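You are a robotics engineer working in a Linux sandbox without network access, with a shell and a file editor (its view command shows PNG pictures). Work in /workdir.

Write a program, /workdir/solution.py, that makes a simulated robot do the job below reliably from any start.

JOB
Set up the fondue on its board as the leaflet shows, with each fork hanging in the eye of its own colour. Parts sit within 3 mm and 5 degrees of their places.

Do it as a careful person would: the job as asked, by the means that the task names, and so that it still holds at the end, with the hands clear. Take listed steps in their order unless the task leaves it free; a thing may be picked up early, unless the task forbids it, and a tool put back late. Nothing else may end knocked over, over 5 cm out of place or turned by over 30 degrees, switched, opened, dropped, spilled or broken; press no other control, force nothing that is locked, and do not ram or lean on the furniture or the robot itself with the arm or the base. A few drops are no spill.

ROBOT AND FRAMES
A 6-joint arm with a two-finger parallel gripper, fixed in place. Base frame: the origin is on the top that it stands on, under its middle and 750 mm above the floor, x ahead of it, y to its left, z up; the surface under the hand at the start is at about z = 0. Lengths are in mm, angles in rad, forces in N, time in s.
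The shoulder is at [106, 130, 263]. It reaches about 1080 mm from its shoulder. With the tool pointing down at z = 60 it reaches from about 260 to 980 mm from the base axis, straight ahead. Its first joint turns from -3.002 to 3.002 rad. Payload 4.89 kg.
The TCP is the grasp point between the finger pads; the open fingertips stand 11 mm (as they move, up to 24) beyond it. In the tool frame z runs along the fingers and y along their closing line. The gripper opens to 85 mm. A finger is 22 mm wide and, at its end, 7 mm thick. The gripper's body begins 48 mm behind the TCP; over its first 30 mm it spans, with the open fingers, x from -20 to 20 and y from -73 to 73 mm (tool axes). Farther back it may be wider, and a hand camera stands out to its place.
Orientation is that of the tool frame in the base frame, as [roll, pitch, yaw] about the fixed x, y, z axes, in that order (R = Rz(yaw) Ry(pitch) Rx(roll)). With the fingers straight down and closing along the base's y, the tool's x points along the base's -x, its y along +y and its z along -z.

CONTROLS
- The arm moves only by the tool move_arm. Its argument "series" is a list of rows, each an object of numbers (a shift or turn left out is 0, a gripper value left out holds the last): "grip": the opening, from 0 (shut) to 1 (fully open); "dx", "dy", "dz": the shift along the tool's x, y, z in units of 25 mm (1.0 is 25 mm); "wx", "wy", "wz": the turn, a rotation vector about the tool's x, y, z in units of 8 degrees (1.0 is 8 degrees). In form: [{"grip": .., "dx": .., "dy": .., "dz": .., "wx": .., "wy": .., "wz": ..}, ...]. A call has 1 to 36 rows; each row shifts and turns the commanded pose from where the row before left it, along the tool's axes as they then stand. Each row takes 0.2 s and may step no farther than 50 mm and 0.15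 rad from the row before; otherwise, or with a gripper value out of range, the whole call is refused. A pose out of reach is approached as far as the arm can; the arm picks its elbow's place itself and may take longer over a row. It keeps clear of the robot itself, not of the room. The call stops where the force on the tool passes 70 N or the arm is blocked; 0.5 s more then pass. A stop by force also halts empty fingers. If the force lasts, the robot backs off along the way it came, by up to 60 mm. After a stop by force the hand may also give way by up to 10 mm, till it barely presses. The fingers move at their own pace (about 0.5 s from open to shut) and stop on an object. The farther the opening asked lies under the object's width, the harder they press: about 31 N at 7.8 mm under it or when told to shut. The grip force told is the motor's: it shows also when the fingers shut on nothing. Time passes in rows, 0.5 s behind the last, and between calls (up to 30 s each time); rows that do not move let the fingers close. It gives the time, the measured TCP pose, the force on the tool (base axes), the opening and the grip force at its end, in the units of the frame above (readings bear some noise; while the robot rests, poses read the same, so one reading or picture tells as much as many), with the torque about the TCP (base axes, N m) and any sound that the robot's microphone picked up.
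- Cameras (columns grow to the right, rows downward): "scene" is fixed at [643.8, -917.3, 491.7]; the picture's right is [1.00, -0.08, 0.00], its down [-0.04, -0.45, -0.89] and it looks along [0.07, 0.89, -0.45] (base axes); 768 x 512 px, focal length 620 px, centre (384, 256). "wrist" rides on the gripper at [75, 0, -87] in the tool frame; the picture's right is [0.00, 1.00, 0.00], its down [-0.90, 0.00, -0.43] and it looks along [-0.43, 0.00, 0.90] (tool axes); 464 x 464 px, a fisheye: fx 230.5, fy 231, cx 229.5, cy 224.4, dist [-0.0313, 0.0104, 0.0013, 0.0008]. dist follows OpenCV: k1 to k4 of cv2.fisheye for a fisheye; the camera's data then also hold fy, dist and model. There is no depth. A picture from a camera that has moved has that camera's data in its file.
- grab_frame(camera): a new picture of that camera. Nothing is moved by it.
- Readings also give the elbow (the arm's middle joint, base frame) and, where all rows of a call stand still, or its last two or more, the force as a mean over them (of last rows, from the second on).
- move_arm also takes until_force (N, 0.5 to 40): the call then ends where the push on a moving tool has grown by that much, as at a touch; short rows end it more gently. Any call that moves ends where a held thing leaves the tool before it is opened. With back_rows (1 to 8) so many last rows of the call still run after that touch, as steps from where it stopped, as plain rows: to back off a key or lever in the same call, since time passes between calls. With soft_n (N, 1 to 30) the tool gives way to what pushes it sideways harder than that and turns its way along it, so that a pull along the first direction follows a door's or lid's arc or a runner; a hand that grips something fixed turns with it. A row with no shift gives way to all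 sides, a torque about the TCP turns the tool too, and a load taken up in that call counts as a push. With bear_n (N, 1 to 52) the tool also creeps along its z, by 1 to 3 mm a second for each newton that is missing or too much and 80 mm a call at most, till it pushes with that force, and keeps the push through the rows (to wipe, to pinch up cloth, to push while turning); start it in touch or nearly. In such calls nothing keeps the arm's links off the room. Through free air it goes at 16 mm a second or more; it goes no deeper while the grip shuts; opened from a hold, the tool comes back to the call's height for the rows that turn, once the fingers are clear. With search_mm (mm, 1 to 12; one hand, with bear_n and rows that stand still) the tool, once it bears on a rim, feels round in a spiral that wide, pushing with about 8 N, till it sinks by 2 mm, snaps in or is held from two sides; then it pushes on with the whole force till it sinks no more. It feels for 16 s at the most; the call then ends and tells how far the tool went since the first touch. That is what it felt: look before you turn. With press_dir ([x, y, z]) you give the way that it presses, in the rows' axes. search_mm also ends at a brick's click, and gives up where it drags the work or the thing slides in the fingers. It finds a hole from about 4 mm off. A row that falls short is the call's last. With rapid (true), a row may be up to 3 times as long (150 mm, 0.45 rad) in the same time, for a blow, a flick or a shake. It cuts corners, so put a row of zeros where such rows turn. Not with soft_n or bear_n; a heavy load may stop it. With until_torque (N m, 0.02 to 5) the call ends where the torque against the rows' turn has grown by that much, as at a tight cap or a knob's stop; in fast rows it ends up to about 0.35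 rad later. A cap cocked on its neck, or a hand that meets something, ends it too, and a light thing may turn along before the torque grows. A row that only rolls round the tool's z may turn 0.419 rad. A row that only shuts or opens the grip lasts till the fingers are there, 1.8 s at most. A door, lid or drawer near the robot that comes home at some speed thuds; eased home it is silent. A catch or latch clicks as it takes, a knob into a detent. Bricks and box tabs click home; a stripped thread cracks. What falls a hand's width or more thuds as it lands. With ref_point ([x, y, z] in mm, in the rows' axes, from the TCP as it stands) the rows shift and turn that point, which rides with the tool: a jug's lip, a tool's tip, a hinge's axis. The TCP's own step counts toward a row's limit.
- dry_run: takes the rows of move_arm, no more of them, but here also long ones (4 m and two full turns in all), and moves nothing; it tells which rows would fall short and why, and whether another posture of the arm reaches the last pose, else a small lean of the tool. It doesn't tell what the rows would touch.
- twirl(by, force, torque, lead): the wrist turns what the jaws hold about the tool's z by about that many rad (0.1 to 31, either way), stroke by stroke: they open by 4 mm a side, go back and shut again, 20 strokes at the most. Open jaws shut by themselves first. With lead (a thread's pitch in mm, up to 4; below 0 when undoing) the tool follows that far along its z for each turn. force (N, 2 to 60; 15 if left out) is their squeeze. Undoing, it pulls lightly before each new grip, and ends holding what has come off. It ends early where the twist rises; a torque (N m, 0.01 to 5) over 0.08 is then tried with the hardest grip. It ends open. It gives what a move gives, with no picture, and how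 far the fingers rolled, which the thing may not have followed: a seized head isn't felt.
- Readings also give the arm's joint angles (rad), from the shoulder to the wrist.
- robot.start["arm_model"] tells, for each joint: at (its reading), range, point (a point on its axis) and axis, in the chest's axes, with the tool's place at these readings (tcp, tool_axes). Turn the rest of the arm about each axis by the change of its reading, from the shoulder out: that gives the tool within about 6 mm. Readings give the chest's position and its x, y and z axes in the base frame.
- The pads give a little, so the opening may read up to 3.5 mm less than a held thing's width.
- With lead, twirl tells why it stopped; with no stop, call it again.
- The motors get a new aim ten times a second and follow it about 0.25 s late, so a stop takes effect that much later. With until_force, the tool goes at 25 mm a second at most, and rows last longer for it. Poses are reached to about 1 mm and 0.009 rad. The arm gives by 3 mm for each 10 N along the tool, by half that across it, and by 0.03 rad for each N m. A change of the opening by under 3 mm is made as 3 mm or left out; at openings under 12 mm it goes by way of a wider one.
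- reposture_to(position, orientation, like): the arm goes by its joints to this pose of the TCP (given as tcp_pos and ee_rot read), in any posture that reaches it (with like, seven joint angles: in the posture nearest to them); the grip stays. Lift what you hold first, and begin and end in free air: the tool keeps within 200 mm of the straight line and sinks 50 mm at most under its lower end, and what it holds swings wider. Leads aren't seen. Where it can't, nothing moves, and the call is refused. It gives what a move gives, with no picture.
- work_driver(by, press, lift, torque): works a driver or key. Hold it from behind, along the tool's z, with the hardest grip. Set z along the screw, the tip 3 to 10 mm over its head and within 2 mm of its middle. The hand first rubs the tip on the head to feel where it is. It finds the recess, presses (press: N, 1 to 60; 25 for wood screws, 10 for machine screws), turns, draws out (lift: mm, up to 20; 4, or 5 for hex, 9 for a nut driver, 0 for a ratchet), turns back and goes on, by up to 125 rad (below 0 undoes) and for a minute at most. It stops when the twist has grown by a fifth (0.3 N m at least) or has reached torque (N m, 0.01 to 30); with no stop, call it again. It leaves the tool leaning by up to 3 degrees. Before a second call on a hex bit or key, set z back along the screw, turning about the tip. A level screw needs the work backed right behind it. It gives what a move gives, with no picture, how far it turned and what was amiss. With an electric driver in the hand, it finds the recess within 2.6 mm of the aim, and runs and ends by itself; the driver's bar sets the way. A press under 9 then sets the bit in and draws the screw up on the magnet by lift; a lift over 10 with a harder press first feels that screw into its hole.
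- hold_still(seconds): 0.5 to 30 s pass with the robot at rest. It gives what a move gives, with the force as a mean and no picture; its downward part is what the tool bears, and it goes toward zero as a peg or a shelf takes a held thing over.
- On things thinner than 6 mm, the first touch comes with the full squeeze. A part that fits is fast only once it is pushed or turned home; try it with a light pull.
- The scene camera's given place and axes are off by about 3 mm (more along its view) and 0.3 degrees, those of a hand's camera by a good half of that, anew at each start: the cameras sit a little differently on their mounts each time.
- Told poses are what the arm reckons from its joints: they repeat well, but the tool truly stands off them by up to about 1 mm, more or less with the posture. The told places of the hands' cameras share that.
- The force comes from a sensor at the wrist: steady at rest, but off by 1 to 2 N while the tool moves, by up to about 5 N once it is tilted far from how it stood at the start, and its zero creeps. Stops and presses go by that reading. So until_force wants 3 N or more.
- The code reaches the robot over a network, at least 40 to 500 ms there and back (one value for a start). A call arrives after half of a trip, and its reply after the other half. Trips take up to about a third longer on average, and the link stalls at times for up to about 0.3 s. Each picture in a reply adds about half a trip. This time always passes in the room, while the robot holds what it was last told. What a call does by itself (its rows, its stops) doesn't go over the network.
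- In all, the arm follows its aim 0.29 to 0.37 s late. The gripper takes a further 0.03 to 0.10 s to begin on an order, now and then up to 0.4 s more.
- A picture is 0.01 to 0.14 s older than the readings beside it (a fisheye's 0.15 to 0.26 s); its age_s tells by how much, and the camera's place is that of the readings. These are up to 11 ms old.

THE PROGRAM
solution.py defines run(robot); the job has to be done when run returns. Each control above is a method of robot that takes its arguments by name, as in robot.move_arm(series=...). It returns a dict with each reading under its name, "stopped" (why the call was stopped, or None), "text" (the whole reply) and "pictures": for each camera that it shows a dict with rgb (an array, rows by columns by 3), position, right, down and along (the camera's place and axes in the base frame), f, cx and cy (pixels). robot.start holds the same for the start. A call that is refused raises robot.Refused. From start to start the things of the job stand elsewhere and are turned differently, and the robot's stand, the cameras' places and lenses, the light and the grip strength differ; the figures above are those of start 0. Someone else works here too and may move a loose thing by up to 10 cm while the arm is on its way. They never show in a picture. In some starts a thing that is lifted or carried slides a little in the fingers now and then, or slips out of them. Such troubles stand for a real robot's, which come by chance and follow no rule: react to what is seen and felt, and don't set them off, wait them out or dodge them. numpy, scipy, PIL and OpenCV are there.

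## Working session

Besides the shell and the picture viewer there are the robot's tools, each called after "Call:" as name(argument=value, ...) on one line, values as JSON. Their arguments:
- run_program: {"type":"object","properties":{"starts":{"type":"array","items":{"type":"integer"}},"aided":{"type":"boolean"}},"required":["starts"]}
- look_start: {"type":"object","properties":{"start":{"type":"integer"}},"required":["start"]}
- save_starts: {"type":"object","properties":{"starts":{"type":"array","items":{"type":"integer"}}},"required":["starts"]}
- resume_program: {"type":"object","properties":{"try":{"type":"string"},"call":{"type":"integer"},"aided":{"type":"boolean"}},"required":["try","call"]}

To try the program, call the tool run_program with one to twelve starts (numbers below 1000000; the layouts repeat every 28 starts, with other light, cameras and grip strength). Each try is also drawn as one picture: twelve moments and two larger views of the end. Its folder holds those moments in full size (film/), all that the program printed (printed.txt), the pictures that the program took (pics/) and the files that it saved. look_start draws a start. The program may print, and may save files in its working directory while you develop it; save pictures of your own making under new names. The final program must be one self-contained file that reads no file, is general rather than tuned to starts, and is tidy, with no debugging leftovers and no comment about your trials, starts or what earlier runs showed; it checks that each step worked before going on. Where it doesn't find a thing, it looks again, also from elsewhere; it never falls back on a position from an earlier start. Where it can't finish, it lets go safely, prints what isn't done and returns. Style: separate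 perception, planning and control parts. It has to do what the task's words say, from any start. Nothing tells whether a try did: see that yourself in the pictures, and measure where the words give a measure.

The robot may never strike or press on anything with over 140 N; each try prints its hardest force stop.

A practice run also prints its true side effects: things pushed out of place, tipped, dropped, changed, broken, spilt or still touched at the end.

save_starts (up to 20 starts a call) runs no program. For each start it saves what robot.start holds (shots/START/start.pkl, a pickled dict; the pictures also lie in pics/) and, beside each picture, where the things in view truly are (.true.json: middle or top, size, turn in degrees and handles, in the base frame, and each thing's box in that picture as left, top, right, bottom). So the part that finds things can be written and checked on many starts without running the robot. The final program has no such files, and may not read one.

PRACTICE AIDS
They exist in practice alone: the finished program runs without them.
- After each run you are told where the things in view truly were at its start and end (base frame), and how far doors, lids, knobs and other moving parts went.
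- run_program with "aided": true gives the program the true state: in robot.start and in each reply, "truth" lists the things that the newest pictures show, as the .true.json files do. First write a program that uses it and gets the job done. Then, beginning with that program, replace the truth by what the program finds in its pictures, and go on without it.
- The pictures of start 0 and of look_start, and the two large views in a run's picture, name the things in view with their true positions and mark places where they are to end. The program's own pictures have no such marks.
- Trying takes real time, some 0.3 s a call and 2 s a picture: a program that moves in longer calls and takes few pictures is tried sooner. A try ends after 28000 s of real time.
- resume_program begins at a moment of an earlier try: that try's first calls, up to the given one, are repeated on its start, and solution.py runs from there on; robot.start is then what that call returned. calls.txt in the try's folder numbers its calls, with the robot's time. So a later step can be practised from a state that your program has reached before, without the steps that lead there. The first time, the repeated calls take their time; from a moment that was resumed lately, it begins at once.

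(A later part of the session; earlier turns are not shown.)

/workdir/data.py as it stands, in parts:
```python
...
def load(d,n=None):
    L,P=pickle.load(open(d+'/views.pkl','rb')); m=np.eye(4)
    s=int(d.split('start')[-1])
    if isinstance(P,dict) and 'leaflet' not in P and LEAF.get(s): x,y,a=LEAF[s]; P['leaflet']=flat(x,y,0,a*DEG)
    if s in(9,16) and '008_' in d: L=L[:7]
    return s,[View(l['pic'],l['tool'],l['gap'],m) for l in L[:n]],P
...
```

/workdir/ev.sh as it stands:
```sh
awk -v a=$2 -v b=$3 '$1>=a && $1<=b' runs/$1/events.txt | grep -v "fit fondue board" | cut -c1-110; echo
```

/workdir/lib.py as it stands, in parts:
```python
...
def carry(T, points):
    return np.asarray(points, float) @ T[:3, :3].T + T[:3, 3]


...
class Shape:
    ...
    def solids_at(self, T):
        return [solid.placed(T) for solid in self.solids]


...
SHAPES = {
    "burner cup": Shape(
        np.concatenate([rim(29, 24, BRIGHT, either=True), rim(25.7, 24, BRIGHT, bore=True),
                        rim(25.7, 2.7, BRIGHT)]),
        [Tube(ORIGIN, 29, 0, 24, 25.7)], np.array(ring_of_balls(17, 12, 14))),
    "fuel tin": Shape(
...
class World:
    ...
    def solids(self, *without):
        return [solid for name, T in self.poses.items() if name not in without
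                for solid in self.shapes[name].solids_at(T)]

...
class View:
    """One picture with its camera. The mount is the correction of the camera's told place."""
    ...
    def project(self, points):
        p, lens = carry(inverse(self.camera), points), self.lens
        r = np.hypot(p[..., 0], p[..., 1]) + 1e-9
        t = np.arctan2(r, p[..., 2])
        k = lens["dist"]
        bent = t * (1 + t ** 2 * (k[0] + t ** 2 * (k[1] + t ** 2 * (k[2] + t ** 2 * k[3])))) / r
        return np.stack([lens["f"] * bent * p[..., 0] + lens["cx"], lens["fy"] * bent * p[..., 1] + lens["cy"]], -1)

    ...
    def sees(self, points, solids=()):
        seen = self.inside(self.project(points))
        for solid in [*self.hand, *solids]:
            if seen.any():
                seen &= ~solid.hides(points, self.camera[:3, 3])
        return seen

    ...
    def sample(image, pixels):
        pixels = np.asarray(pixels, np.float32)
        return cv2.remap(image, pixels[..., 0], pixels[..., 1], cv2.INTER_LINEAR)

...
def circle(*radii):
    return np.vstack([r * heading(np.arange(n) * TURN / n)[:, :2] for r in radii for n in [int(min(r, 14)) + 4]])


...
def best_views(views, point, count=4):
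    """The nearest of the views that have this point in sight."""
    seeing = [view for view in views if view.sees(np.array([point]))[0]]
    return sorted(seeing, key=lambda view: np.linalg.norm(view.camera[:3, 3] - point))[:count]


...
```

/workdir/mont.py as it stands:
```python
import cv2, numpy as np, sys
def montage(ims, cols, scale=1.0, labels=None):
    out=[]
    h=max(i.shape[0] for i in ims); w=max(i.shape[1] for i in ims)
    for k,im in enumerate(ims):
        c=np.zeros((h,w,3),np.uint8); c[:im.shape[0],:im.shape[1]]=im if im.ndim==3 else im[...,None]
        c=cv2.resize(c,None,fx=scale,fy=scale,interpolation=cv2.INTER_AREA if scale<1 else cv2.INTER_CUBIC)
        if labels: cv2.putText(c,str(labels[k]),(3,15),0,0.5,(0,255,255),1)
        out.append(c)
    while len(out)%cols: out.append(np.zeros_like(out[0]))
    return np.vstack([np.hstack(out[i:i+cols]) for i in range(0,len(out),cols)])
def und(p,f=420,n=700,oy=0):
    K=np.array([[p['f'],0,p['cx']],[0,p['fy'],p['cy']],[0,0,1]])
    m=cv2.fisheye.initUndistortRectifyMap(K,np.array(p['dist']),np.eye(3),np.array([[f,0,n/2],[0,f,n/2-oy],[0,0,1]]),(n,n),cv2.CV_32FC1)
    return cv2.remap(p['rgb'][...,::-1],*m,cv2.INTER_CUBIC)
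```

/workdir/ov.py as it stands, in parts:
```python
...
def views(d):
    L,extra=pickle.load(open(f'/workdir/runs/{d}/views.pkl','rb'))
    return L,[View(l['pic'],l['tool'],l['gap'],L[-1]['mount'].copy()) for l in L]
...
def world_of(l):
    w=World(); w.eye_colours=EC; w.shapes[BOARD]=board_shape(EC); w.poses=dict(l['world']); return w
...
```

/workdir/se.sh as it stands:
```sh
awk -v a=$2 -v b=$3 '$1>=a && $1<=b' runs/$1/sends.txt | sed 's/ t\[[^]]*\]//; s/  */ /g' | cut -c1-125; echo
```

```bash
cd /workdir; cat src/e2_grasp.py src/e_route.py; cat dev.py scen.py
```

```text
# ======================================================================================
# Planning: holds and transfers
# ======================================================================================

PAD_HALF_WIDTH, BACK_OFF, LIFT = 11.0, 85.0, 30.0
DETOUR_PRICE = 1.5


@dataclass
class Hold:
    tool: np.ndarray  # the tool's pose in the part's frame
    width: float  # of what the fingers close on
    play: float  # how much wider than that they open
    cost: float
    seats: bool = True  # False if it only serves to bring the part to a free spot
    tip_up: np.ndarray = field(default_factory=ORIGIN.copy)  # undoes how the part tips as the fingers close on it
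    release: np.ndarray = field(default_factory=ORIGIN.copy)  # how the part is tilted when it is let go

    @property
    def entry(self):
        """The tool's pose in the part's frame before the fingers close."""
        return self.tip_up @ self.tool


def pad_corners(width):
    return np.array([(x * PAD_HALF_WIDTH, y * (width / 2 + 7), fingertip(width)) for x in (-1, 1) for y in (-1, 1)])


def pinch(width, lean):
    """The pose of a tool whose pads reach down to z = 0 and close on the z axis."""
    T = hand_down(0, lean) @ shift(0.7 * PAD_HALF_WIDTH * np.clip(lean / (30 * DEG), -1, 1), 0, -fingertip(width))
    return moved(T, -Z * carry(T, pad_corners(width))[:, 2].min())


def far_cup_holds():
    """At the end of the arm's reach, slanted fingers take the cup by its near wall and tip it up."""
    pivot = shift(27.3, 0, 18.5)
    return [Hold(flat(25.8, 0, 13.8, side * 90 * DEG) @ pinch(6, 0), 6, 17, 1 + 0.05 * slant,
                 tip_up=pivot @ spin(Y, slant * DEG) @ inverse(pivot) @ shift(0.5, 0, -1.8))
            for side in (-1, 1) for slant in (15, 22, 28, 33, 38)]


def fork_holds():
    """To be hung, a fork is held from behind, with its tines before the camera."""
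    def hold(ahead, depth, yaw, lean, width, cost, seats):
        tool = inverse(lying(0, 0, 0, 0)) @ flat(ahead, 0, -depth, yaw) @ pinch(width, lean * DEG)
        return Hold(tool, width, 29 - width, cost, seats)

    found = [hold(-20, depth, np.pi, lean, 14, 0.03 * abs(lean - 42) + 0.2 * (9 - depth), True)
             for lean in (25, 35, 45) for depth in (9, 4.5)]
    return found + [hold(ahead, 4.5, 0, lean, width, cost, False)
                    for lean in (15, 25, 35, 45) for ahead, width, cost in ((-18, 14, 0), (30, 3.5, 0.5))]


def righting_holds(name):
    """A toppled part is swung up about the fingers' closing line, and drops onto its foot from a small tilt.

    A part that lies upside down is first put on its side."""
    radius, width, height = PARTS[name].radius, TOPPLING[name].width, TOPPLING[name].height
    swings = [*product((30, 45, 60, 75), (0,) if radius else (0, 15, 30)), *product((120, 135, 150), (90,))]
    return [Hold(shift(x, 0, height) @ spin(X, -lean * DEG) @ hand_down(side * 90 * DEG)
                 @ shift(z=reach - fingertip(width)), width, 24, 0.03 * tilt + 0.15 * (9 - reach), False,
                 release=tilted(name, tilt))
            for (lean, tilt), x, side, reach in product(swings, {radius, -radius}, (-1, 1), (9, 4, -1))]


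def holds(name, T):
    part = PARTS[name]
    if name in FORKS:
        return fork_holds()
    if is_toppled(name, T):
        return righting_holds(name)
    if not part.radius:
        found = [Hold(shift(z=part.height) @ pinch(part.width, lean * DEG), part.width, 22, 0.04 * abs(lean))
                 for lean in (0, 15, -15, 25, -25, 32, 38, 45)]
        return found + far_cup_holds() if name == "burner cup" else found
    if SHAPES[name].symmetry == 3:
        places = [(0.0, angle) for angle in (0, 30, 60)]
    else:
        places = [(0.8 * abs(np.sin(angle * DEG)), angle) for angle in range(60, 301, 30)]
    return [Hold(spin(Z, angle * DEG) @ flat(part.radius, 0, part.height, side * 90 * DEG)
                 @ pinch(part.width, lean * DEG), part.width, 28, cost + 0.06 * abs(lean))
            for cost, angle in places for side in (-1, 1) for lean in (0, 15, -15)]


def like_poses(name, T, on_table=False):
    """The poses in which the part looks the same as at T, or, on the table, takes up the same room."""
    symmetry = SHAPES[name].symmetry
    count = 60 if name in FORKS or not symmetry or (on_table and symmetry > 1) else symmetry
    return np.array([T @ spin(Z, k * TURN / count) for k in range(count)])


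def stance_costs(clearance, tools, hold, rise):
    """For each tool pose, the posture and what it costs to come and go along the tool's axis and from above."""
    kin, above = clearance.kin, tools.copy()
    above[:, 2, 3] += rise
    stations = [tools, tools @ shift(z=-BACK_OFF / 2), tools @ shift(z=-BACK_OFF), (tools + above) / 2, above]
    q = np.array([kin.solve(T) for T in stations])
    slack = kin.slack(q).min(0)
    corners = np.vstack([pad_corners(hold.width), pad_corners(hold.width + hold.play)])
    lowest = (tools[:, 2, :3] @ corners.T).min(1) + tools[:, 2, 3]
    usable = (slack > JOINT_SLACK) & (lowest > 1) & (np.nan_to_num(np.abs(q - q[0])).max((0, 2)) < 1.0)
    spare = np.full(len(tools), -1.0)
    if usable.any():
        spare[usable] = clearance(q[:, usable].reshape(-1, 6), hold.width + hold.play).reshape(len(q), -1).min(0)
    cost = 2.0 * ramp(spare, 12, 0) + 1.5 * ramp(slack, 0.3, 0) + 0.1 * np.abs(q[0, :, 5])
    return q[0], np.where(spare >= 0, cost, np.inf)


@dataclass
class Transfer:
    cost: float
    name: str
    hold: Hold
    source: np.ndarray
    spot: np.ndarray | None  # a free spot on the table, or None for the part's seat


def target_costs(kin, world, name, hold, spot):
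    """The poses in which the part can be let go in its seat or at a spot, with the arm's postures and their costs."""
    place = world.seat(name) if spot is None else spot
    targets = like_poses(name, place, spot is not None) @ hold.release
    clearance = Clearance(kin, world.with_poses({name: place}).solids(), grasping=True)
    puts = targets @ hold.tool
    q, cost = stance_costs(clearance, puts, hold, PARTS[name].hover if spot is None else LIFT)
    return targets, q, cost + 6 * np.abs(puts[:, 2, 1])


def plan_transfers(kin, world, name, spot=None):
    """Ways to take the part from where it is to its seat, or to a spot on the table; the best come first."""
    sources, found = like_poses(name, world.poses[name]), []
    clearance = Clearance(kin, world.solids(), grasping=True)
    for hold in holds(name, world.poses[name]):
        if spot is None and not hold.seats:
            continue
        q_take, take_cost = stance_costs(clearance, sources @ hold.entry, hold, LIFT)
        if np.isinf(take_cost).all():
            continue
        _, q_put, put_cost = target_costs(kin, world, name, hold, spot)
        total = hold.cost + (take_cost + 6 * np.abs((sources @ hold.tool)[:, 2, 1]))[:, None] + put_cost
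        total += 0.15 * np.nan_to_num(np.abs(q_take[:, None] - q_put)).max(-1)
        best = total.min(1)
        found += [Transfer(best[i], name, hold, sources[i], spot) for i in np.argsort(best)[:3] if np.isfinite(best[i])]
    return sorted(found, key=lambda transfer: transfer.cost)


def plan_targets(kin, world, name, hold, spot, q_now):
    """The poses in which a part that is in the hand can be seated or set down; the best come first."""
    targets, q, cost = target_costs(kin, world, name, hold, spot)
    cost = cost + 0.15 * np.nan_to_num(np.abs(q - q_now)).max(-1)
    return [targets[i] for i in np.argsort(cost) if np.isfinite(cost[i])]


def free_spots(world, name):
    """Poses on the table, within easy reach, where the part would be well clear of everything else."""
    balls, solids = SHAPES[name].balls, world.solids(name) + world.hazards(name) + ROBOT_PLATE
    spots = []
    for x, y in lattice(range(100, 900, 25), range(-700, 500, 25)):
        if 330 < np.hypot(x, y) < 800:
            if name in FORKS:
                spots += [lying(x, y, FORK_RADIUS, np.arctan2(y, x) + a * DEG) for a in (0, 45, -45, 90)]
            else:
                spots.append(flat(x, y, 0, yaw_of(world.poses[name])))
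    centres = np.array([carry(T, balls[:, :3]) for T in spots])
    room = nearest(solids, centres) - balls[:, 3]
    room = np.minimum(room, world.depth_on_table(centres) - balls[:, 3] + 25).min(1)
    merit = np.minimum(room, 70) - 0.05 * np.linalg.norm(centres.mean(1) - world.poses[name][:3, 3], axis=1)
    chosen = []
    for i in np.argsort(-merit):
        if room[i] > 24 and len(chosen) < 10 and all(np.abs(centres[i] - centres[k]).max() > 70 for k in chosen):
            chosen.append(i)
    return [spots[i] for i in chosen]


def price(transfers):
    return transfers[0].cost if transfers else np.inf


def plan_parking(kin, world, name):
    """Transfers that bring the part to a free spot."""
    return min((plan_transfers(kin, world, name, spot) for spot in free_spots(world, name)), key=price, default=[])


def plan_move(kin, world, name):
    """Transfers that seat the part, or else that bring it, or a neighbour in the hand's way, to a free spot.

    Gives them with the price of all that it takes to seat the part."""
    best = [] if is_askew(name, world.poses[name]) else plan_transfers(kin, world, name)
    best_price = price(best)
    if best_price < DETOUR_PRICE + 2:
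        return best_price, best
    for spot in free_spots(world, name):
        first = plan_transfers(kin, world, name, spot)
        if DETOUR_PRICE + price(first) < best_price:
            total = DETOUR_PRICE + price(first) + price(plan_transfers(kin, world.with_poses({name: spot}), name))
            if total < best_price:
                best, best_price = first, total
    if best:
        return best_price, best
    loose = sorted((n for n in PARTS if n in world.poses and n != name and n not in world.seated),
                   key=lambda n: np.linalg.norm(world.poses[n][:3, 3] - world.poses[name][:3, 3]))[:2]
    for blockers in (loose[:1], loose[1:], loose):
        cleared = world.with_poses(dict.fromkeys(blockers))
        if blockers and plan_transfers(kin, cleared, name, world.poses[name]):
            for spot in free_spots(world, blockers[0]):
                after = plan_transfers(kin, cleared.with_poses({blockers[0]: spot}), name, world.poses[name])
                aside = after and plan_transfers(kin, world, blockers[0], spot)
                if aside:
                    return 2 * DETOUR_PRICE * len(blockers) + price(aside) + price(after), aside
    return np.inf, []


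LEAFLET_GRIPS = [LEAFLET_FACE @ shift(0, 140, -2) @ spin(X, 90 * DEG) @ spin(Z, turn) for turn in (0, np.pi)]


def plan_leaflet_shift(kin, world, name, home, present_price):
    """A pose of the leaflet, near its home, that lets the outstretched arm get at the part; None if that gains little."""
    if present_price < 5:
        return None
    free_price = plan_move(kin, world.with_poses({"leaflet": None}), name)[0]
    if not free_price + 2 < present_price:
        return None
    others = world.solids("leaflet") + ROBOT_PLATE
    foot = np.pad(lattice(range(-210, 211, 30), (-96, 0, 96)), ((0, 0), (0, 1)), constant_values=10)
    best, best_price = None, present_price - 1
    for back, turn in ((25, 0), (15, -8), (15, 8), (20, -13), (20, 13), (30, -18), (30, 18)):
        T = home @ flat(0, back, 0, turn * DEG)
        if best_price > free_price + 0.05 * abs(turn) and nearest(others, carry(T, foot)).min() > 15:
            shifted_price = plan_move(kin, world.with_poses({"leaflet": T}), name)[0] + 0.05 * abs(turn)
            if shifted_price < best_price:
                best, best_price = T, shifted_price
    return best


# ======================================================================================
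# Planning: routes
# ======================================================================================

JOINT_SLACK = 0.04


def between(corners, pace=0.04):
    """Postures along the straight lines in joint space through these corners."""
    legs = [np.linspace(a, b, int(np.abs(b - a).max() / pace) + 2)[1:] for a, b in zip(corners, corners[1:])]
    return np.vstack([corners[0], *legs])


def straight(A, B, pace=4.0):
    """Poses along the straight line from A to B."""
    d = difference(A, B)
    count = int(max(np.linalg.norm(d[:3]), 300 * np.linalg.norm(d[3:])) / pace) + 2
    return np.array([A @ step(d * t) for t in np.linspace(0, 1, count)])


def waypoints(kin, start, goal, upright):
    """Postures over and round the direct way from start to goal."""
    tools = []
    for share in np.linspace(0, 1, 5):
        q = start + share * (goal - start)
        T = kin.forward(q)[0]
        if upright is not None:
            T = pose(T[:3, 3], swing(T[:3, :3] @ upright, Z)[:3, :3] @ T[:3, :3])
        out = unit((T[:3, 3] - kin.base) * (1, 1, 0))
        heights = [T[2, 3]] + [z for z in (110, 160, 220, 290, 360, 440) if z > T[2, 3] + 20]
        draws = [d * out for d in (0, -60, 60, -150, 150)]
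        if share in (0, 1):
            draws += [-30 * out, 30 * out, 70 * np.cross(Z, out), 70 * np.cross(out, Z)]
        tools += [moved(T, (z - T[2, 3]) * Z + draw) for z in heights for draw in draws]
        if upright is None:
            tools.append(kin.forward(np.r_[q[0], 0.1, 1.65, 1.75, np.pi / 2, q[5]])[0])
    q = kin.solve(np.array(tools))
    return q[kin.slack(q) > JOINT_SLACK]


def plan_route(clearance, start, goal, gap, load=None, upright=None):
    """Postures from start to goal that keep clear of everything, or None.

    Upright is a direction in the tool frame that has to keep pointing up."""
    kin, ends = clearance.kin, np.array([start, goal])
    end_places, end_spare = kin.forward(ends)[:, :3, 3], clearance(ends, gap, load) - 1

    def penalties(q):
        """Close to its ends a route may be as tight as they are."""
        tools = kin.forward(q)
        eased = (end_spare + 0.15 * np.linalg.norm(tools[:, None, :3, 3] - end_places, axis=-1)).min(1)
        spare = clearance(q, gap, load)
        fine = spare > np.minimum(eased, 1) - 2
        if upright is not None:
            fine &= tools[:, 2, :3] @ upright > min(np.cos(15 * DEG), kin.forward(start)[0, 2, :3] @ upright - 0.03)
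        return np.where(fine, 2 * np.maximum(np.minimum(eased, 18) - spare, 0) ** 2, np.inf)

    nodes = waypoints(kin, start, goal, upright)
    nodes = np.vstack([ends, nodes[np.isfinite(penalties(nodes))]]) if len(nodes) else ends
    places = kin.forward(nodes)[:, :3, 3]
    costs = 30 + np.linalg.norm(places[:, None] - places, axis=-1) + 60 * np.abs(nodes[:, None] - nodes).max(-1)
    checked = set()
    while len(checked) < 900:
        total, before = dijkstra(costs, indices=0, return_predecessors=True)
        if np.isinf(total[1]):
            break
        stops = [1]
        while stops[0]:
            stops.insert(0, before[stops[0]])
        fresh = [leg for leg in zip(stops, stops[1:]) if leg not in checked]
        if not fresh:
            return between(nodes[stops])
        for a, b in fresh:
            farthest = np.linalg.norm(places[[a, b], :2], axis=1).max()
            costs[a, b] += penalties(between(nodes[[a, b]], 22 / max(farthest, 500))).max()
        checked.update(fresh)
    return None


CAMERA_IN_TOOL = pose((75, 0, -87)) @ spin(Y, -25.4 * DEG)


def looking_at(target, distance, yaw, slant):
    """The tool pose whose camera looks at target, toward yaw and slanted this much from straight down."""
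    camera = moved(hand_down(yaw, -slant), target) @ shift(z=-distance)
    return camera @ inverse(CAMERA_IN_TOOL)


import pickle, time, traceback
np.set_printoptions(precision=2, suppress=True, linewidth=170)
LOG, EVENTS, JOB, SENDS = [], [], [], []
def dev_look(self):
    self.rest(0.5)
    reply = self.robot.grab_frame(camera="wrist"); picture = reply["pictures"]["wrist"]
    j = JOB[0] if JOB else None; ld = j and j.pilot.load
    LOG.append(dict(pic=picture, tool=self.pose, gap=self.gap, mount=self.mount.copy(), clock=self.reading['clock'], truth=reply.get('truth'), force=self.force,
                    world=dict(j.world.poses) if j else None, held=ld and ld.name, in_hand=ld and ld.in_hand, seated=j and list(j.world.seated)))
    v = View(picture, self.pose, self.gap, self.mount); v.index = len(LOG) - 1
    return v
Arm.look = dev_look
def dev_save(extra=None): pickle.dump((LOG, extra), open('views.pkl', 'wb')); open('events.txt', 'w').write('\n'.join(EVENTS) + '\n'); open('sends.txt', 'w').write('\n'.join(SENDS) + '\n')
def ev(text): EVENTS.append(f"{len(LOG)-1} {JOB[0].arm.reading['clock']:.0f}s {text}" if JOB else text)
def truth_poses(things):
    out = {}; forks = iter(('green', 'red', 'blue', 'yellow'))
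    for t in things:
        n, c, y = t['name'], np.array(t['centre'], float), t['yaw'] * DEG
        if n == 'fondue fork':
            d = y + 90 * DEG; p = c - 22 * heading(d); out[next(forks) + ' fork'] = lying(p[0], p[1], 20, d)
        elif n == 'fondue pot':
            p = c - 30.5 * heading(y - 90 * DEG); out[n] = flat(p[0], p[1], 0, y - 90 * DEG)
        else: out[n] = flat(c[0], c[1], 0, y)
    return out
def truth_world(things):
    w = World(); P = truth_poses(things); w.eye_colours = ['red', 'yellow', 'green', 'blue']
    w.shapes[BOARD] = board_shape(w.eye_colours); w.poses = P; w.place_fork_rest()
    w.outline_table()
    return w
MID={'burner cup':(0,0,12),'fuel tin':(0,0,20),'flame ring':(0,0,8),'snuffer':(0,0,15.5),'iron stand':(0,0,43),'fondue pot':(30.5,0,36),'pot lid':(0,0,19.5),**{f:(0,0,-22) for f in FORKS},BOARD:(0,0,67.5),'leaflet':(0,0,133)}
def versus(name,T,truth=None):
    m=carry(T,MID[name]); c=[t for t in (truth or (LOG and LOG[-1]['truth']) or []) if t['name']==('fondue fork' if name in FORKS else name)]
    if not c: return ''
    t=min(c,key=lambda t:np.linalg.norm(np.array(t['centre'])-m))
    e=np.array(t['centre'])-m
    return f" err {e[0]:.1f},{e[1]:.1f},{e[2]:.1f} tilt {t['tilt']}"
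def short(x):
    if isinstance(x,str): return x
    if isinstance(x,(bool,np.bool_)): return str(bool(x))
    if isinstance(x,float): return f'{x:.1f}'
    if isinstance(x,Fit): return f'{x.support:.2f}/{x.points}'
    if isinstance(x,Transfer): return f'{x.name} cost {x.cost:.1f} lean {np.arccos(min(1,-(x.source@x.hold.entry)[2,2]))/DEG:.0f} w {x.hold.width} '+('seat' if x.spot is None else f'spot {x.spot[:2,3]}')
    return ''
def traced(cls,fn):
    f=getattr(cls,fn)
    def g(self,*a,**k):
        j=JOB[0] if JOB else None; ld=j and j.pilot.load; before=ld and ld.in_hand; t0=time.process_time()
        r=f(self,*a,**k)
        if not j: return r
        n=a[0] if a and isinstance(a[0],str) else ld.name if ld else None
        if fn=='board_is_there': n=BOARD
        T=r.pose if isinstance(r,Fit) else j.world.poses.get(n)
        extra=''
        if fn=='fit_in_seat' and r.merit>0.45: return r
        if fn=='board_is_there': extra=' %.2f/%d'%pooled_support(a[0],j.world,[BOARD,*j.world.seated])
        dt=time.process_time()-t0
        ev(f"{fn} {n or ''} {short(r)}{extra}{versus(n,T) if T is not None else ''}"+(f' cpu {dt:.0f}' if dt>8 else ''))
        return r
    setattr(cls,fn,g)
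for fn in ('approach','lower','is_home','recover','move_leaflet'): traced(Job,fn)
for fn in ('identify','measure','search','board_is_there','fit_in_seat','inspect'): traced(Scout,fn)
_can=Arm.can_follow
def dev_can(self,poses):
    r=_can(self,poses)
    if not r: ev('DRY RUN refused')
    return r
Arm.can_follow=dev_can
_route=Pilot.route
def dev_route(self,*a):
    r=_route(self,*a)
    if r is None: ev('no route')
    return r
Pilot.route=dev_route
_send=Arm.send
def dev_send(self,rows,**o):
    want=self.pose
    for w in rows: want=want@step(np.array([w.get(k,0) for k in ('dx','dy','dz','wx','wy','wz')])*np.r_[[25]*3,[8*DEG]*3])
    r=_send(self,rows,**o); d=difference(want,self.pose)
    SENDS.append(f"{len(LOG)-1} {self.reading['clock']:.1f} n{len(rows)} p{self.pose[:3,3].round(1)} off{(self.pose-want)[:3,3].round(1)} {np.linalg.norm(d[3:])/DEG:.1f} f{self.force.round(1)} t{self.reading['wrist_torque']} gap {self.gap} {self.reading['finger_force']} {r or ''}")
    if r and 'until_force' not in o or r and 'left' in r: ev(f'STOP {r} at {self.pose[:3,3]} f {self.force}')
    return r
Arm.send=dev_send
NOTES=[]
def note(t):
    j=JOB[0]; text=f"{(j.remaining()+['end'])[0]}: {str(t)[:60]}"; ev('TROUBLE '+text+f' doubts {j.world.doubts}'); NOTES.append(f'{len(LOG)-1} {text}')
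_look=Scout.look
def dev_slook(self):
    b=set(self.world.doubts); v=_look(self)
    for n in self.world.doubts-b: ev('DOUBT '+n+versus(n,self.world.poses[n])); NOTES.append(f'{len(LOG)-1} ?{n}')
    return v
Scout.look=dev_slook
_home=Job.is_home
def dev_home(self,target,short):
    r=_home(self,target,short)
    if not r or short>4 and self.pilot.load.name not in FORKS: NOTES.append(f'{len(LOG)-1} {self.pilot.load.name} short {short:.0f} {r}')
    return r
Job.is_home=dev_home
_init=Job.__init__
def dev_init(self,robot): _init(self,robot); JOB.append(self)
Job.__init__=dev_init
_run=run
def run(robot):
    try: _run(robot)
    except Exception: print(traceback.format_exc()[-900:])
    finally: dev_save(); print(' | '.join(NOTES)[:900])


def topple(job, name, tilt=90):
    global holds
    keep = holds
    if is_toppled(name, job.world.poses[name]):
        hs = [Hold(h.tool, h.width, h.play, h.cost, False, h.tip_up, tilted(name, tilt)) for h in keep(name, job.world.poses[name])]
    elif name == 'iron stand':
        hs = [Hold(h.tool, h.width, h.play, h.cost, False, h.tip_up, tilted(name, 67)) for h in righting_holds(name)]
    else:
        hs = [Hold(h.tool, h.width, h.play, 0, False, h.tip_up, tilted(name, tilt) @ spin(Z, s * 90 * DEG)) for h in keep(name, ORIGIN)[:8] for s in (-1, 1) if abs(h.tool[2, 2]) < 0.8]
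    holds = lambda n, T: hs
    try:
        tr = plan_parking(job.kin, job.world, name)
        if not tr: print('cannot topple', name); return
        t = job.take(tr); job.set_down([t.spot])
    finally: holds = keep
    job.clear_doubts()
    T = job.world.poses.get(name)
    print(name, len(LOG), 'lost' if T is None else f'{lean_of(T)/DEG:.0f}' + versus(name, T))
_assemble = Job.assemble
def scenario(self):
    self.persist(self.scout.survey)
    for name, tilt in SCENARIO:
        try: topple(self, name, tilt)
        except Trouble as t: print(name, t); self.recover()
    while len(self.world.seated) < 5: self.persist(self.advance)
SCENARIO = [('fuel tin', 90), ('snuffer', 90), ('iron stand', 67)]
Job.assemble = scenario
```

```bash
cd /workdir; sh ev.sh 021_start92 23 80; cat runs/021_start92/printed.txt | head -40; cat ov.py
```

```text
26 165s identify burner cup True err 2.0,-2.1,0.1 tilt 0
26 178s approach  fuel tin cost 0.4 lean 45 w 48 spot [ 600. -350.]
27 179s measure fuel tin 0.41/115 err 1.6,-1.0,0.0 tilt 0
28 183s measure fuel tin 0.38/227 err 1.4,-0.4,0.0 tilt 0
28 208s lower fuel tin 1.8 err 1.4,-0.4,0.0 tilt 0
30 224s search fuel tin True err 59.9,-144.1,10.0 tilt 90
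30 233s approach  snuffer cost 0.4 lean 45 w 18 spot [ 575. -350.]
31 234s measure snuffer 0.60/111 err 1.2,-0.7,0.6 tilt 0
32 238s measure snuffer 0.60/220 err 1.1,-0.8,0.5 tilt 0
32 263s lower snuffer 1.1 err 1.1,-0.8,0.5 tilt 0
34 279s search snuffer True err -81.0,-139.0,-19.5 tilt 118
34 288s approach  burner cup cost 0.3 lean 0 w 58 seat
35 289s measure burner cup 0.54/153 err 2.2,-1.9,0.1 tilt 0
36 293s measure burner cup 0.53/305 err 2.1,-1.8,0.2 tilt 0
37 310s board_is_there fondue board True 0.73/286 err 0.6,-0.5,0.6 tilt 0
37 323s lower burner cup 2.5 err 1.4,-1.9,0.4 tilt 0
37 323s is_home burner cup True err 1.4,-1.9,0.4 tilt 0
38 328s DOUBT fuel tin err 70.9,-147.1,10.0 tilt 90
39 334s DOUBT snuffer err -81.0,-139.0,-19.5 tilt 118
43 360s search fuel tin True err -1.2,-0.1,0.5 tilt 90 cpu 11
48 399s search snuffer True err 1.0,-0.9,1.3 tilt 118 cpu 9
48 428s approach  fuel tin cost 3.5 lean 31 w 46.5 spot [ 450. -300.]
49 429s measure fuel tin 0.70/34 err -2.7,1.6,4.9 tilt 90
50 434s measure fuel tin 0.65/64 err 2.1,-1.6,1.7 tilt 90
50 453s lower fuel tin -1.2 err 2.1,-1.6,1.7 tilt 90
55 491s search fuel tin True err 0.5,-0.1,0.4 tilt 90 cpu 17
55 524s approach  fuel tin cost 0.9 lean 31 w 46.5 spot [ 375. -375.]
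56 525s measure fuel tin 0.52/80 err 0.6,-0.1,-0.4 tilt 90
57 530s measure fuel tin 0.58/144 err 0.2,0.5,-1.6 tilt 90
57 550s lower fuel tin -1.9 err 0.2,0.5,-1.6 tilt 90
62 590s search fuel tin True err -151.3,-161.1,8.0 tilt 180 cpu 15
62 606s approach  fuel tin cost 0.4 lean 1 w 48 seat
63 607s measure fuel tin 0.64/95 err -154.9,-160.7,8.0 tilt 180
64 612s measure fuel tin 0.59/190 err -154.6,-160.4,8.0 tilt 180
64 618s STOP stopped in row 5: the held thing left the tool; the commanded pose is now the measured one at [ 5
64 618s TROUBLE fuel tin: it slipped out of the fingers doubts {'fuel tin'}
64 624s recover fuel tin  err -154.6,-161.0,-20.7 tilt 180
74 690s DOUBT flame ring err 0.5,-0.9,0.1 tilt 0

fuel tin 31 2 err 59.9,-144.1,10.0 tilt 90
snuffer 35 0 err -81.0,-139.0,-19.5 tilt 118
cannot topple iron stand
Stopped, since the fuel tin is nowhere to be seen. Not in place: fuel tin, flame ring, snuffer, iron stand, fondue pot, pot lid, red fork, yellow fork, green fork, blue fork.
38 ?fuel tin | 39 ?snuffer | 64 fuel tin: it slipped out of the fingers | 74 ?flame ring
from lib import *
from mont import montage
EC=['red','yellow','green','blue']
def views(d):
    L,extra=pickle.load(open(f'/workdir/runs/{d}/views.pkl','rb'))
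    return L,[View(l['pic'],l['tool'],l['gap'],L[-1]['mount'].copy()) for l in L]
def overlay(v,items,centre=None,half=110,scale=3):
    """items: (shape,T,others)"""
    tr=[Trace(v,*it) for it in items]
    if centre is None: c=(tr[0].pixels.max(0)+tr[0].pixels.min(0))/2 if len(tr[0]) else np.array([230,230])
    else: c=v.project(np.array(centre,float))
    x0,y0=np.clip(c-half,0,464-2*half).astype(int)
    im=cv2.resize(np.ascontiguousarray(v.rgb[y0:y0+2*half,x0:x0+2*half,::-1]).astype(np.uint8),None,fx=scale,fy=scale,interpolation=cv2.INTER_CUBIC)
    for t,col in zip(tr,[(255,0,255),(255,255,0),(0,255,0),(0,0,255)]*4):
        for p in t.pixels:
            q=(p-(x0,y0)+0.5)*scale-0.5; cv2.circle(im,(int(q[0]*16),int(q[1]*16)),16,col,-1,cv2.LINE_AA,4)
    return im
def world_of(l):
    w=World(); w.eye_colours=EC; w.shapes[BOARD]=board_shape(EC); w.poses=dict(l['world']); return w
if __name__=='__main__':
    import sys
    L,V=views(sys.argv[1]); ims=[]; lab=[]
    half=int(sys.argv[2]); scale=500/(2*half)
    for a in sys.argv[3:]:
        i=int(a.split(':')[0]); nxt=L[min(i+1,len(L)-1)]; w=world_of(nxt); l=L[i]
        n=[k for k in w.poses if a.split(':')[1] in k][0] if ':' in a else l['held']
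        T=l['tool']@nxt['in_hand'] if l['held']==n and nxt['held']==n else w.poses[n]
        w.poses[n]=T
        ims.append(overlay(V[i],[(w.shapes[n],T,w.solids(n)),(w.shapes[BOARD],w.poses[BOARD],w.solids(BOARD))],half=half,scale=scale)); lab.append(a)
    cv2.imwrite('v/a.png',montage(ims,3,1.0,lab))
```

```bash
cd /workdir; python ov.py 021_start92 100 29:tin 30:tin 55:tin 58:tin 62:tin 63:tin; cp v/a.png v/b.png; sh se.sh 021_start92 62 65; ls runs/021_start92
```

```text
62 606.1 n12 p[ 528.8 -216.6 123.1] off[ 0.2 -0.4 -0.1] 0.5 f[-0.5 0.1 -0.1] gap 70.0 0.0 
63 610.4 n7 p[ 532.2 -215.9 80.2] off[ 0.5 -0.2 -0. ] 0.3 f[-0.6 0.2 0. ] gap 70.0 0.1 
64 614.9 n10 p[ 530.7 -215.4 37.9] off[-0.2 -0.3 -0.3] 0.3 f[-0.6 0.4 -0.3] gap 70.0 0.0 
64 616.5 n3 p[ 530.9 -215.9 39.3] off[ 0.2 -0.5 1.4] 0.5 f[-0.9 -2. 2.1] gap 50.0 25.2 
64 618.2 n5 p[ 530.5 -214.8 68.3] off[-0.4 1.1 -1. ] 0.4 f[-0.3 0.5 -0.2] gap 0.0 21.0 stopped in row 5: the held thing left 
64 621.0 n3 p[ 530.5 -214.8 68. ] off[-0.1 0. 0. ] 0.0 f[-0.6 0.2 -0.2] gap 14.8 0.1 
64 623.9 n10 p[ 531.4 -215.4 109.8] off[ 0.3 0.4 -0.2] 0.0 f[-0.3 0.2 0.1] gap 14.8 0.1 
64 626.3 n8 p[ 531.7 -215.6 140.8] off[ 0.3 -0.2 0.8] 0.0 f[-1.2 0.4 -0.2] gap 14.8 0.0 
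64 628.0 n4 p[ 495. -220.2 178.3] off[-0.5 -0.2 0.2] 0.2 f[-0.5 0.2 -0.4] gap 84.8 0.1 
65 632.6 n11 p[ 512.5 -183. 177.8] off[ 0.2 -0. -0.3] 0.2 f[-0.2 -0.2 -0.4] gap 84.8 0.1 

calls.txt
events.txt
film
film.png
pics
printed.txt
sends.txt
solution.py
views.pkl
```

View /workdir/v/b.png

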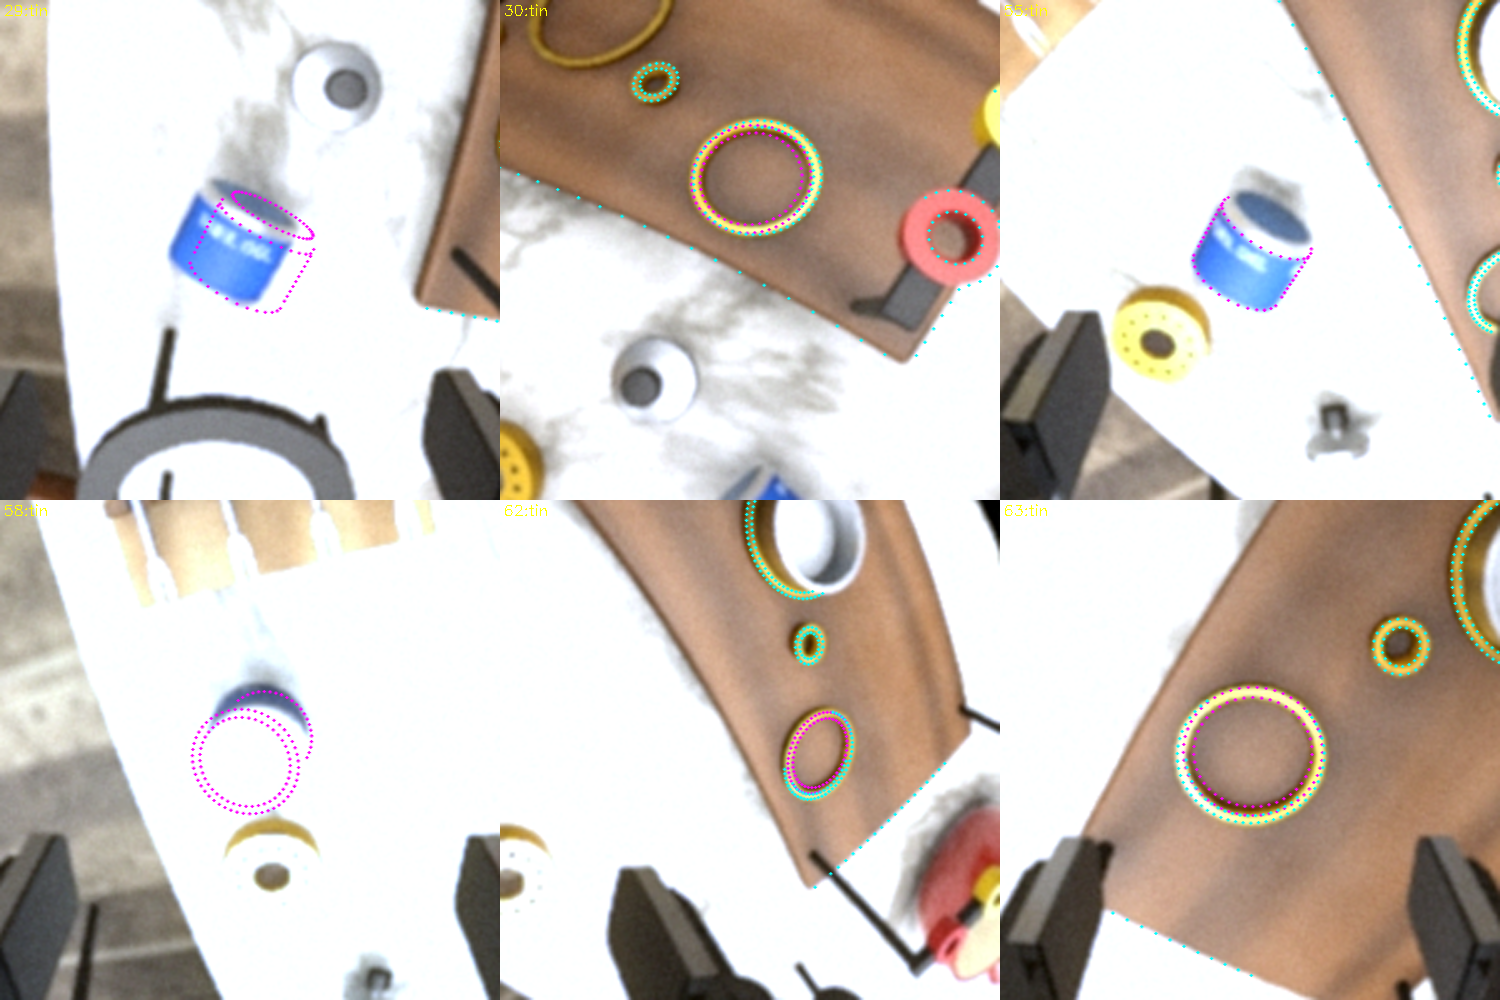

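```bash
cd /workdir; python ov.py 021_start92 70 43:tin 49:tin 50:tin 51:tin 56:tin 57:tin 33:snuffer 34:snuffer 48:snuffer; sh se.sh 021_start92 49 51; cat t33.py
```

```text
49 432.7 n8 p[ 583.4 -355.8 66.8] off[-0.1 0.8 0. ] 0.2 f[-0.8 -0.6 -0.6] gap 71.2 0.0 
50 437.0 n9 p[ 597.9 -358.5 33.1] off[-0.1 0.3 0.1] 0.2 f[-1.4 -0.7 -0.2] gap 71.2 0.1 
50 438.6 n3 p[ 598.3 -358.9 33.2] off[ 0.4 -0.4 0.1] 0.1 f[-1.3 -0.8 -0.2] gap 47.6 25.8 
50 440.5 n5 p[ 597.9 -358.6 63. ] off[-0.4 0.3 -0.2] 0.1 f[-0.7 -0.9 -1.6] gap 47.6 25.7 
50 444.9 n10 p[ 448.2 -293.3 65.2] off[1. 0.4 0.7] 0.3 f[-1.6 -0.5 -1.3] gap 47.6 25.4 
50 447.6 n9 p[ 447. -294. 43.2] off[-0.2 -0.3 0.7] 0.4 f[-2.3 -0.5 -0.5] gap 47.6 25.8 
50 448.8 n2 p[ 447.1 -293.9 42.1] off[-0.1 -0.2 -0.4] 0.4 f[-2.2 -0.1 -0.5] gap 47.6 25.6 
50 451.4 n12 p[ 447. -293.2 33.3] off[-0.2 0.5 6.8] 0.2 f[-1.3 -0.1 0.5] gap 47.6 25.8 stopped in row 10: the force on the to
50 454.2 n3 p[ 447. -293.2 33.3] off[0. 0. 0.] 0.3 f[-1.6 -0.3 0.2] gap 60.8 0.0 
50 456.5 n7 p[ 429.6 -253.9 107.3] off[-0. 0.2 0.5] 0.0 f[-2.1 -0.7 -0.4] gap 60.8 0.0 
50 458.9 n8 p[ 429.6 -254.3 139.7] off[ 0. -0.4 -0.3] 0.0 f[-1.7 -0.5 -0.3] gap 60.8 0.1 
50 462.2 n12 p[ 406.7 -280.7 178.1] off[ 0.3 0.1 -0. ] 0.4 f[ 0. 0.3 -0.3] gap 85.2 0.1 
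51 466.9 n11 p[ 430.6 -248.2 177.7] off[-0. -0.1 -0.4] 0.4 f[-0.5 0.5 0.1] gap 85.2 0.0 

from ov import *
ims=[];lab=[]
for d,n,a in (('020_start89','fuel tin',17),('020_start92','fuel tin',23),('020_start89','snuffer',24),('018_start74','iron stand',33)):
    L,_=pickle.load(open(f'runs/{d}/views.pkl','rb'))
    V=[View(l['pic'],l['tool'],l['gap'],L[-1]['mount'].copy()) for l in L[a:a+5]]
    w=world_of(L[a]); p=w.poses[n][:3,3]*(1,1,0); t=[t for t in L[a]['truth'] if t['name']==n][0]
    if n!='iron stand': w.poses['fuel tin']=w.poses['fuel tin']
    for k in (2,5):
        plan=Floorplan(V[:k],p-170,p+170,170/110); t0=time.time()
        up=find(plan,w,n,(0,18)); F=find_toppled(plan,w,n); f=F[0]
        riv=[g for g in F if misfit(n,g.pose,f.pose)[1]>0.5 or misfit(n,g.pose,f.pose)[0]>10]
        print(n,k,f'up {up[0].merit if up else 0:.2f} top {f.merit:.2f}/{f.points} tilt {lean_of(f.pose)/DEG:.0f}',(carry(f.pose,MID[n])-t['centre']).round(1),f'rival {riv[0].merit:.2f} {lean_of(riv[0].pose)/DEG:.0f} {misfit(n,riv[0].pose,f.pose)[1]/DEG:.0f}' if riv else '',f'{time.time()-t0:.0f}s')
    for i in (0,2,4): ims.append(overlay(V[i],[(SHAPES[n],f.pose,[])],centre=t['centre'],half=80 if 'stand' in n else 40,scale=2.2 if 'stand' in n else 4.4)); lab.append(n)
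cv2.imwrite('v/a.png',montage(ims,3,1.0,lab))
```

View /workdir/v/a.png

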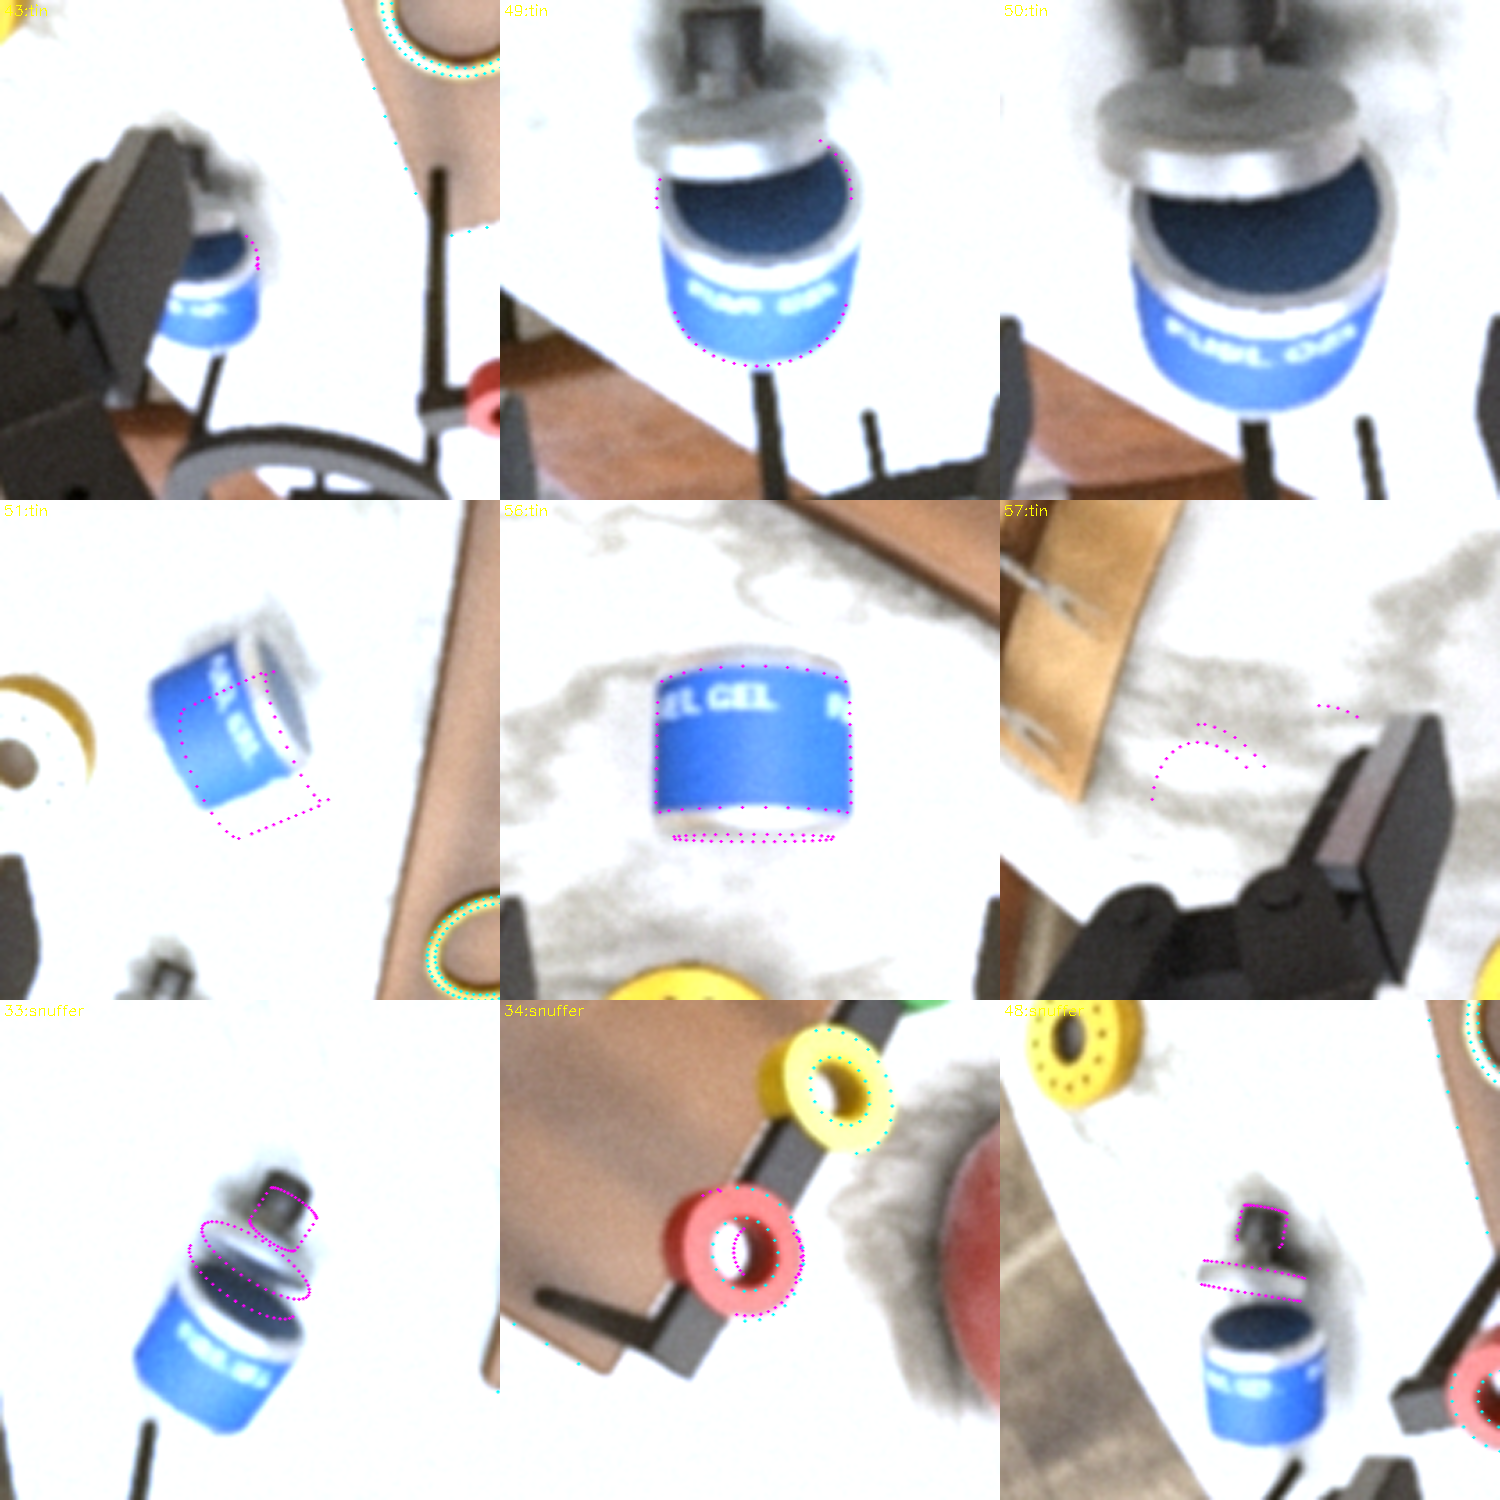

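```bash
cd /workdir; cat > t37.py <<'E'
from ov import *
import glob,os
SURF={"fuel tin": [("blue", 39.5, circle(6, 13)), ("not blue", 0.5, circle(6, 13)), ("blue", 14, circle(22.8))],
"snuffer": [("dark", 29.5, circle(4)), ("dark", 24, circle(8.2)), ("grey", 29.5, circle(4)),("grey", 7.5, circle(16))],
"flame ring":[("yellow",8,circle(27)),("not wood",15.5,circle(19)),("not dark",15.5,circle(19))],
"burner cup":[("grey",2.7,circle(8,16)),("not dark",2.7,circle(8,16))]}
def shares(V,w,n,T):
    out=[]
    for look,h,pts in SURF[n]:
        P=carry(T,np.column_stack([pts,np.full(len(pts),h)])); sol=SHAPES[n].solids_at(T)+w.solids(n)
        s=np.concatenate([v.sample(v.look(look.split()[-1]),v.project(P)[None])[0][v.sees(P,sol)] for v in V])
        out.append(np.nan if len(s)<5 else 1-s.mean() if look.startswith('not') else s.mean())
    return out
if __name__=='__main__':
  R={n:[] for n in SURF}
  for d in sorted(glob.glob('runs/01[678]_*')+glob.glob('runs/02*')):
    if not os.path.exists(d+'/views.pkl'): continue
    L,_=pickle.load(open(d+'/views.pkl','rb'))
    k=next((i for i,l in enumerate(L) if l['world'] and all(n in l['world'] for n in SURF)),None)
    if k is None: continue
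    V=[View(l['pic'],l['tool'],l['gap'],L[k]['mount'].copy()) for l in L[:9]]; w=world_of(L[k])
    for n in SURF:
        T=w.poses[n]; R[n].append(shares(best_views(V,T[:3,3]+20*Z),w,n,T))
  for n in R:
    a=np.array(R[n]); print(n,len(a),'min',np.nanmin(a,0),'p10',np.nanpercentile(a,10,0),'med',np.nanmedian(a,0),'nan',np.isnan(a).sum(0))
E
python t37.py 2>&1 | grep -v -i warn
```

```text
  a=np.array(R[n]); print(n,len(a),'min',np.nanmin(a,0),'p10',np.nanpercentile(a,10,0),'med',np.nanmedian(a,0),'nan',np.isnan(a).sum(0))
  return fnb._ureduce(a,
fuel tin 30 min [0.25  nan 0.38] p10 [0.84  nan 0.46] med [1.    nan 0.57] nan [ 0 30  0]
snuffer 30 min [0.52 0.2  0.96 0.97] p10 [0.62 0.51 0.99 0.99] med [0.9  0.71 1.   1.  ] nan [0 0 0 0]
flame ring 30 min [0.26 1.   0.89] p10 [0.74 1.   0.97] med [0.92 1.   1.  ] nan [0 0 0]
burner cup 30 min [0.98 0.87] p10 [1.   0.91] med [1.   0.98] nan [0 0]
```

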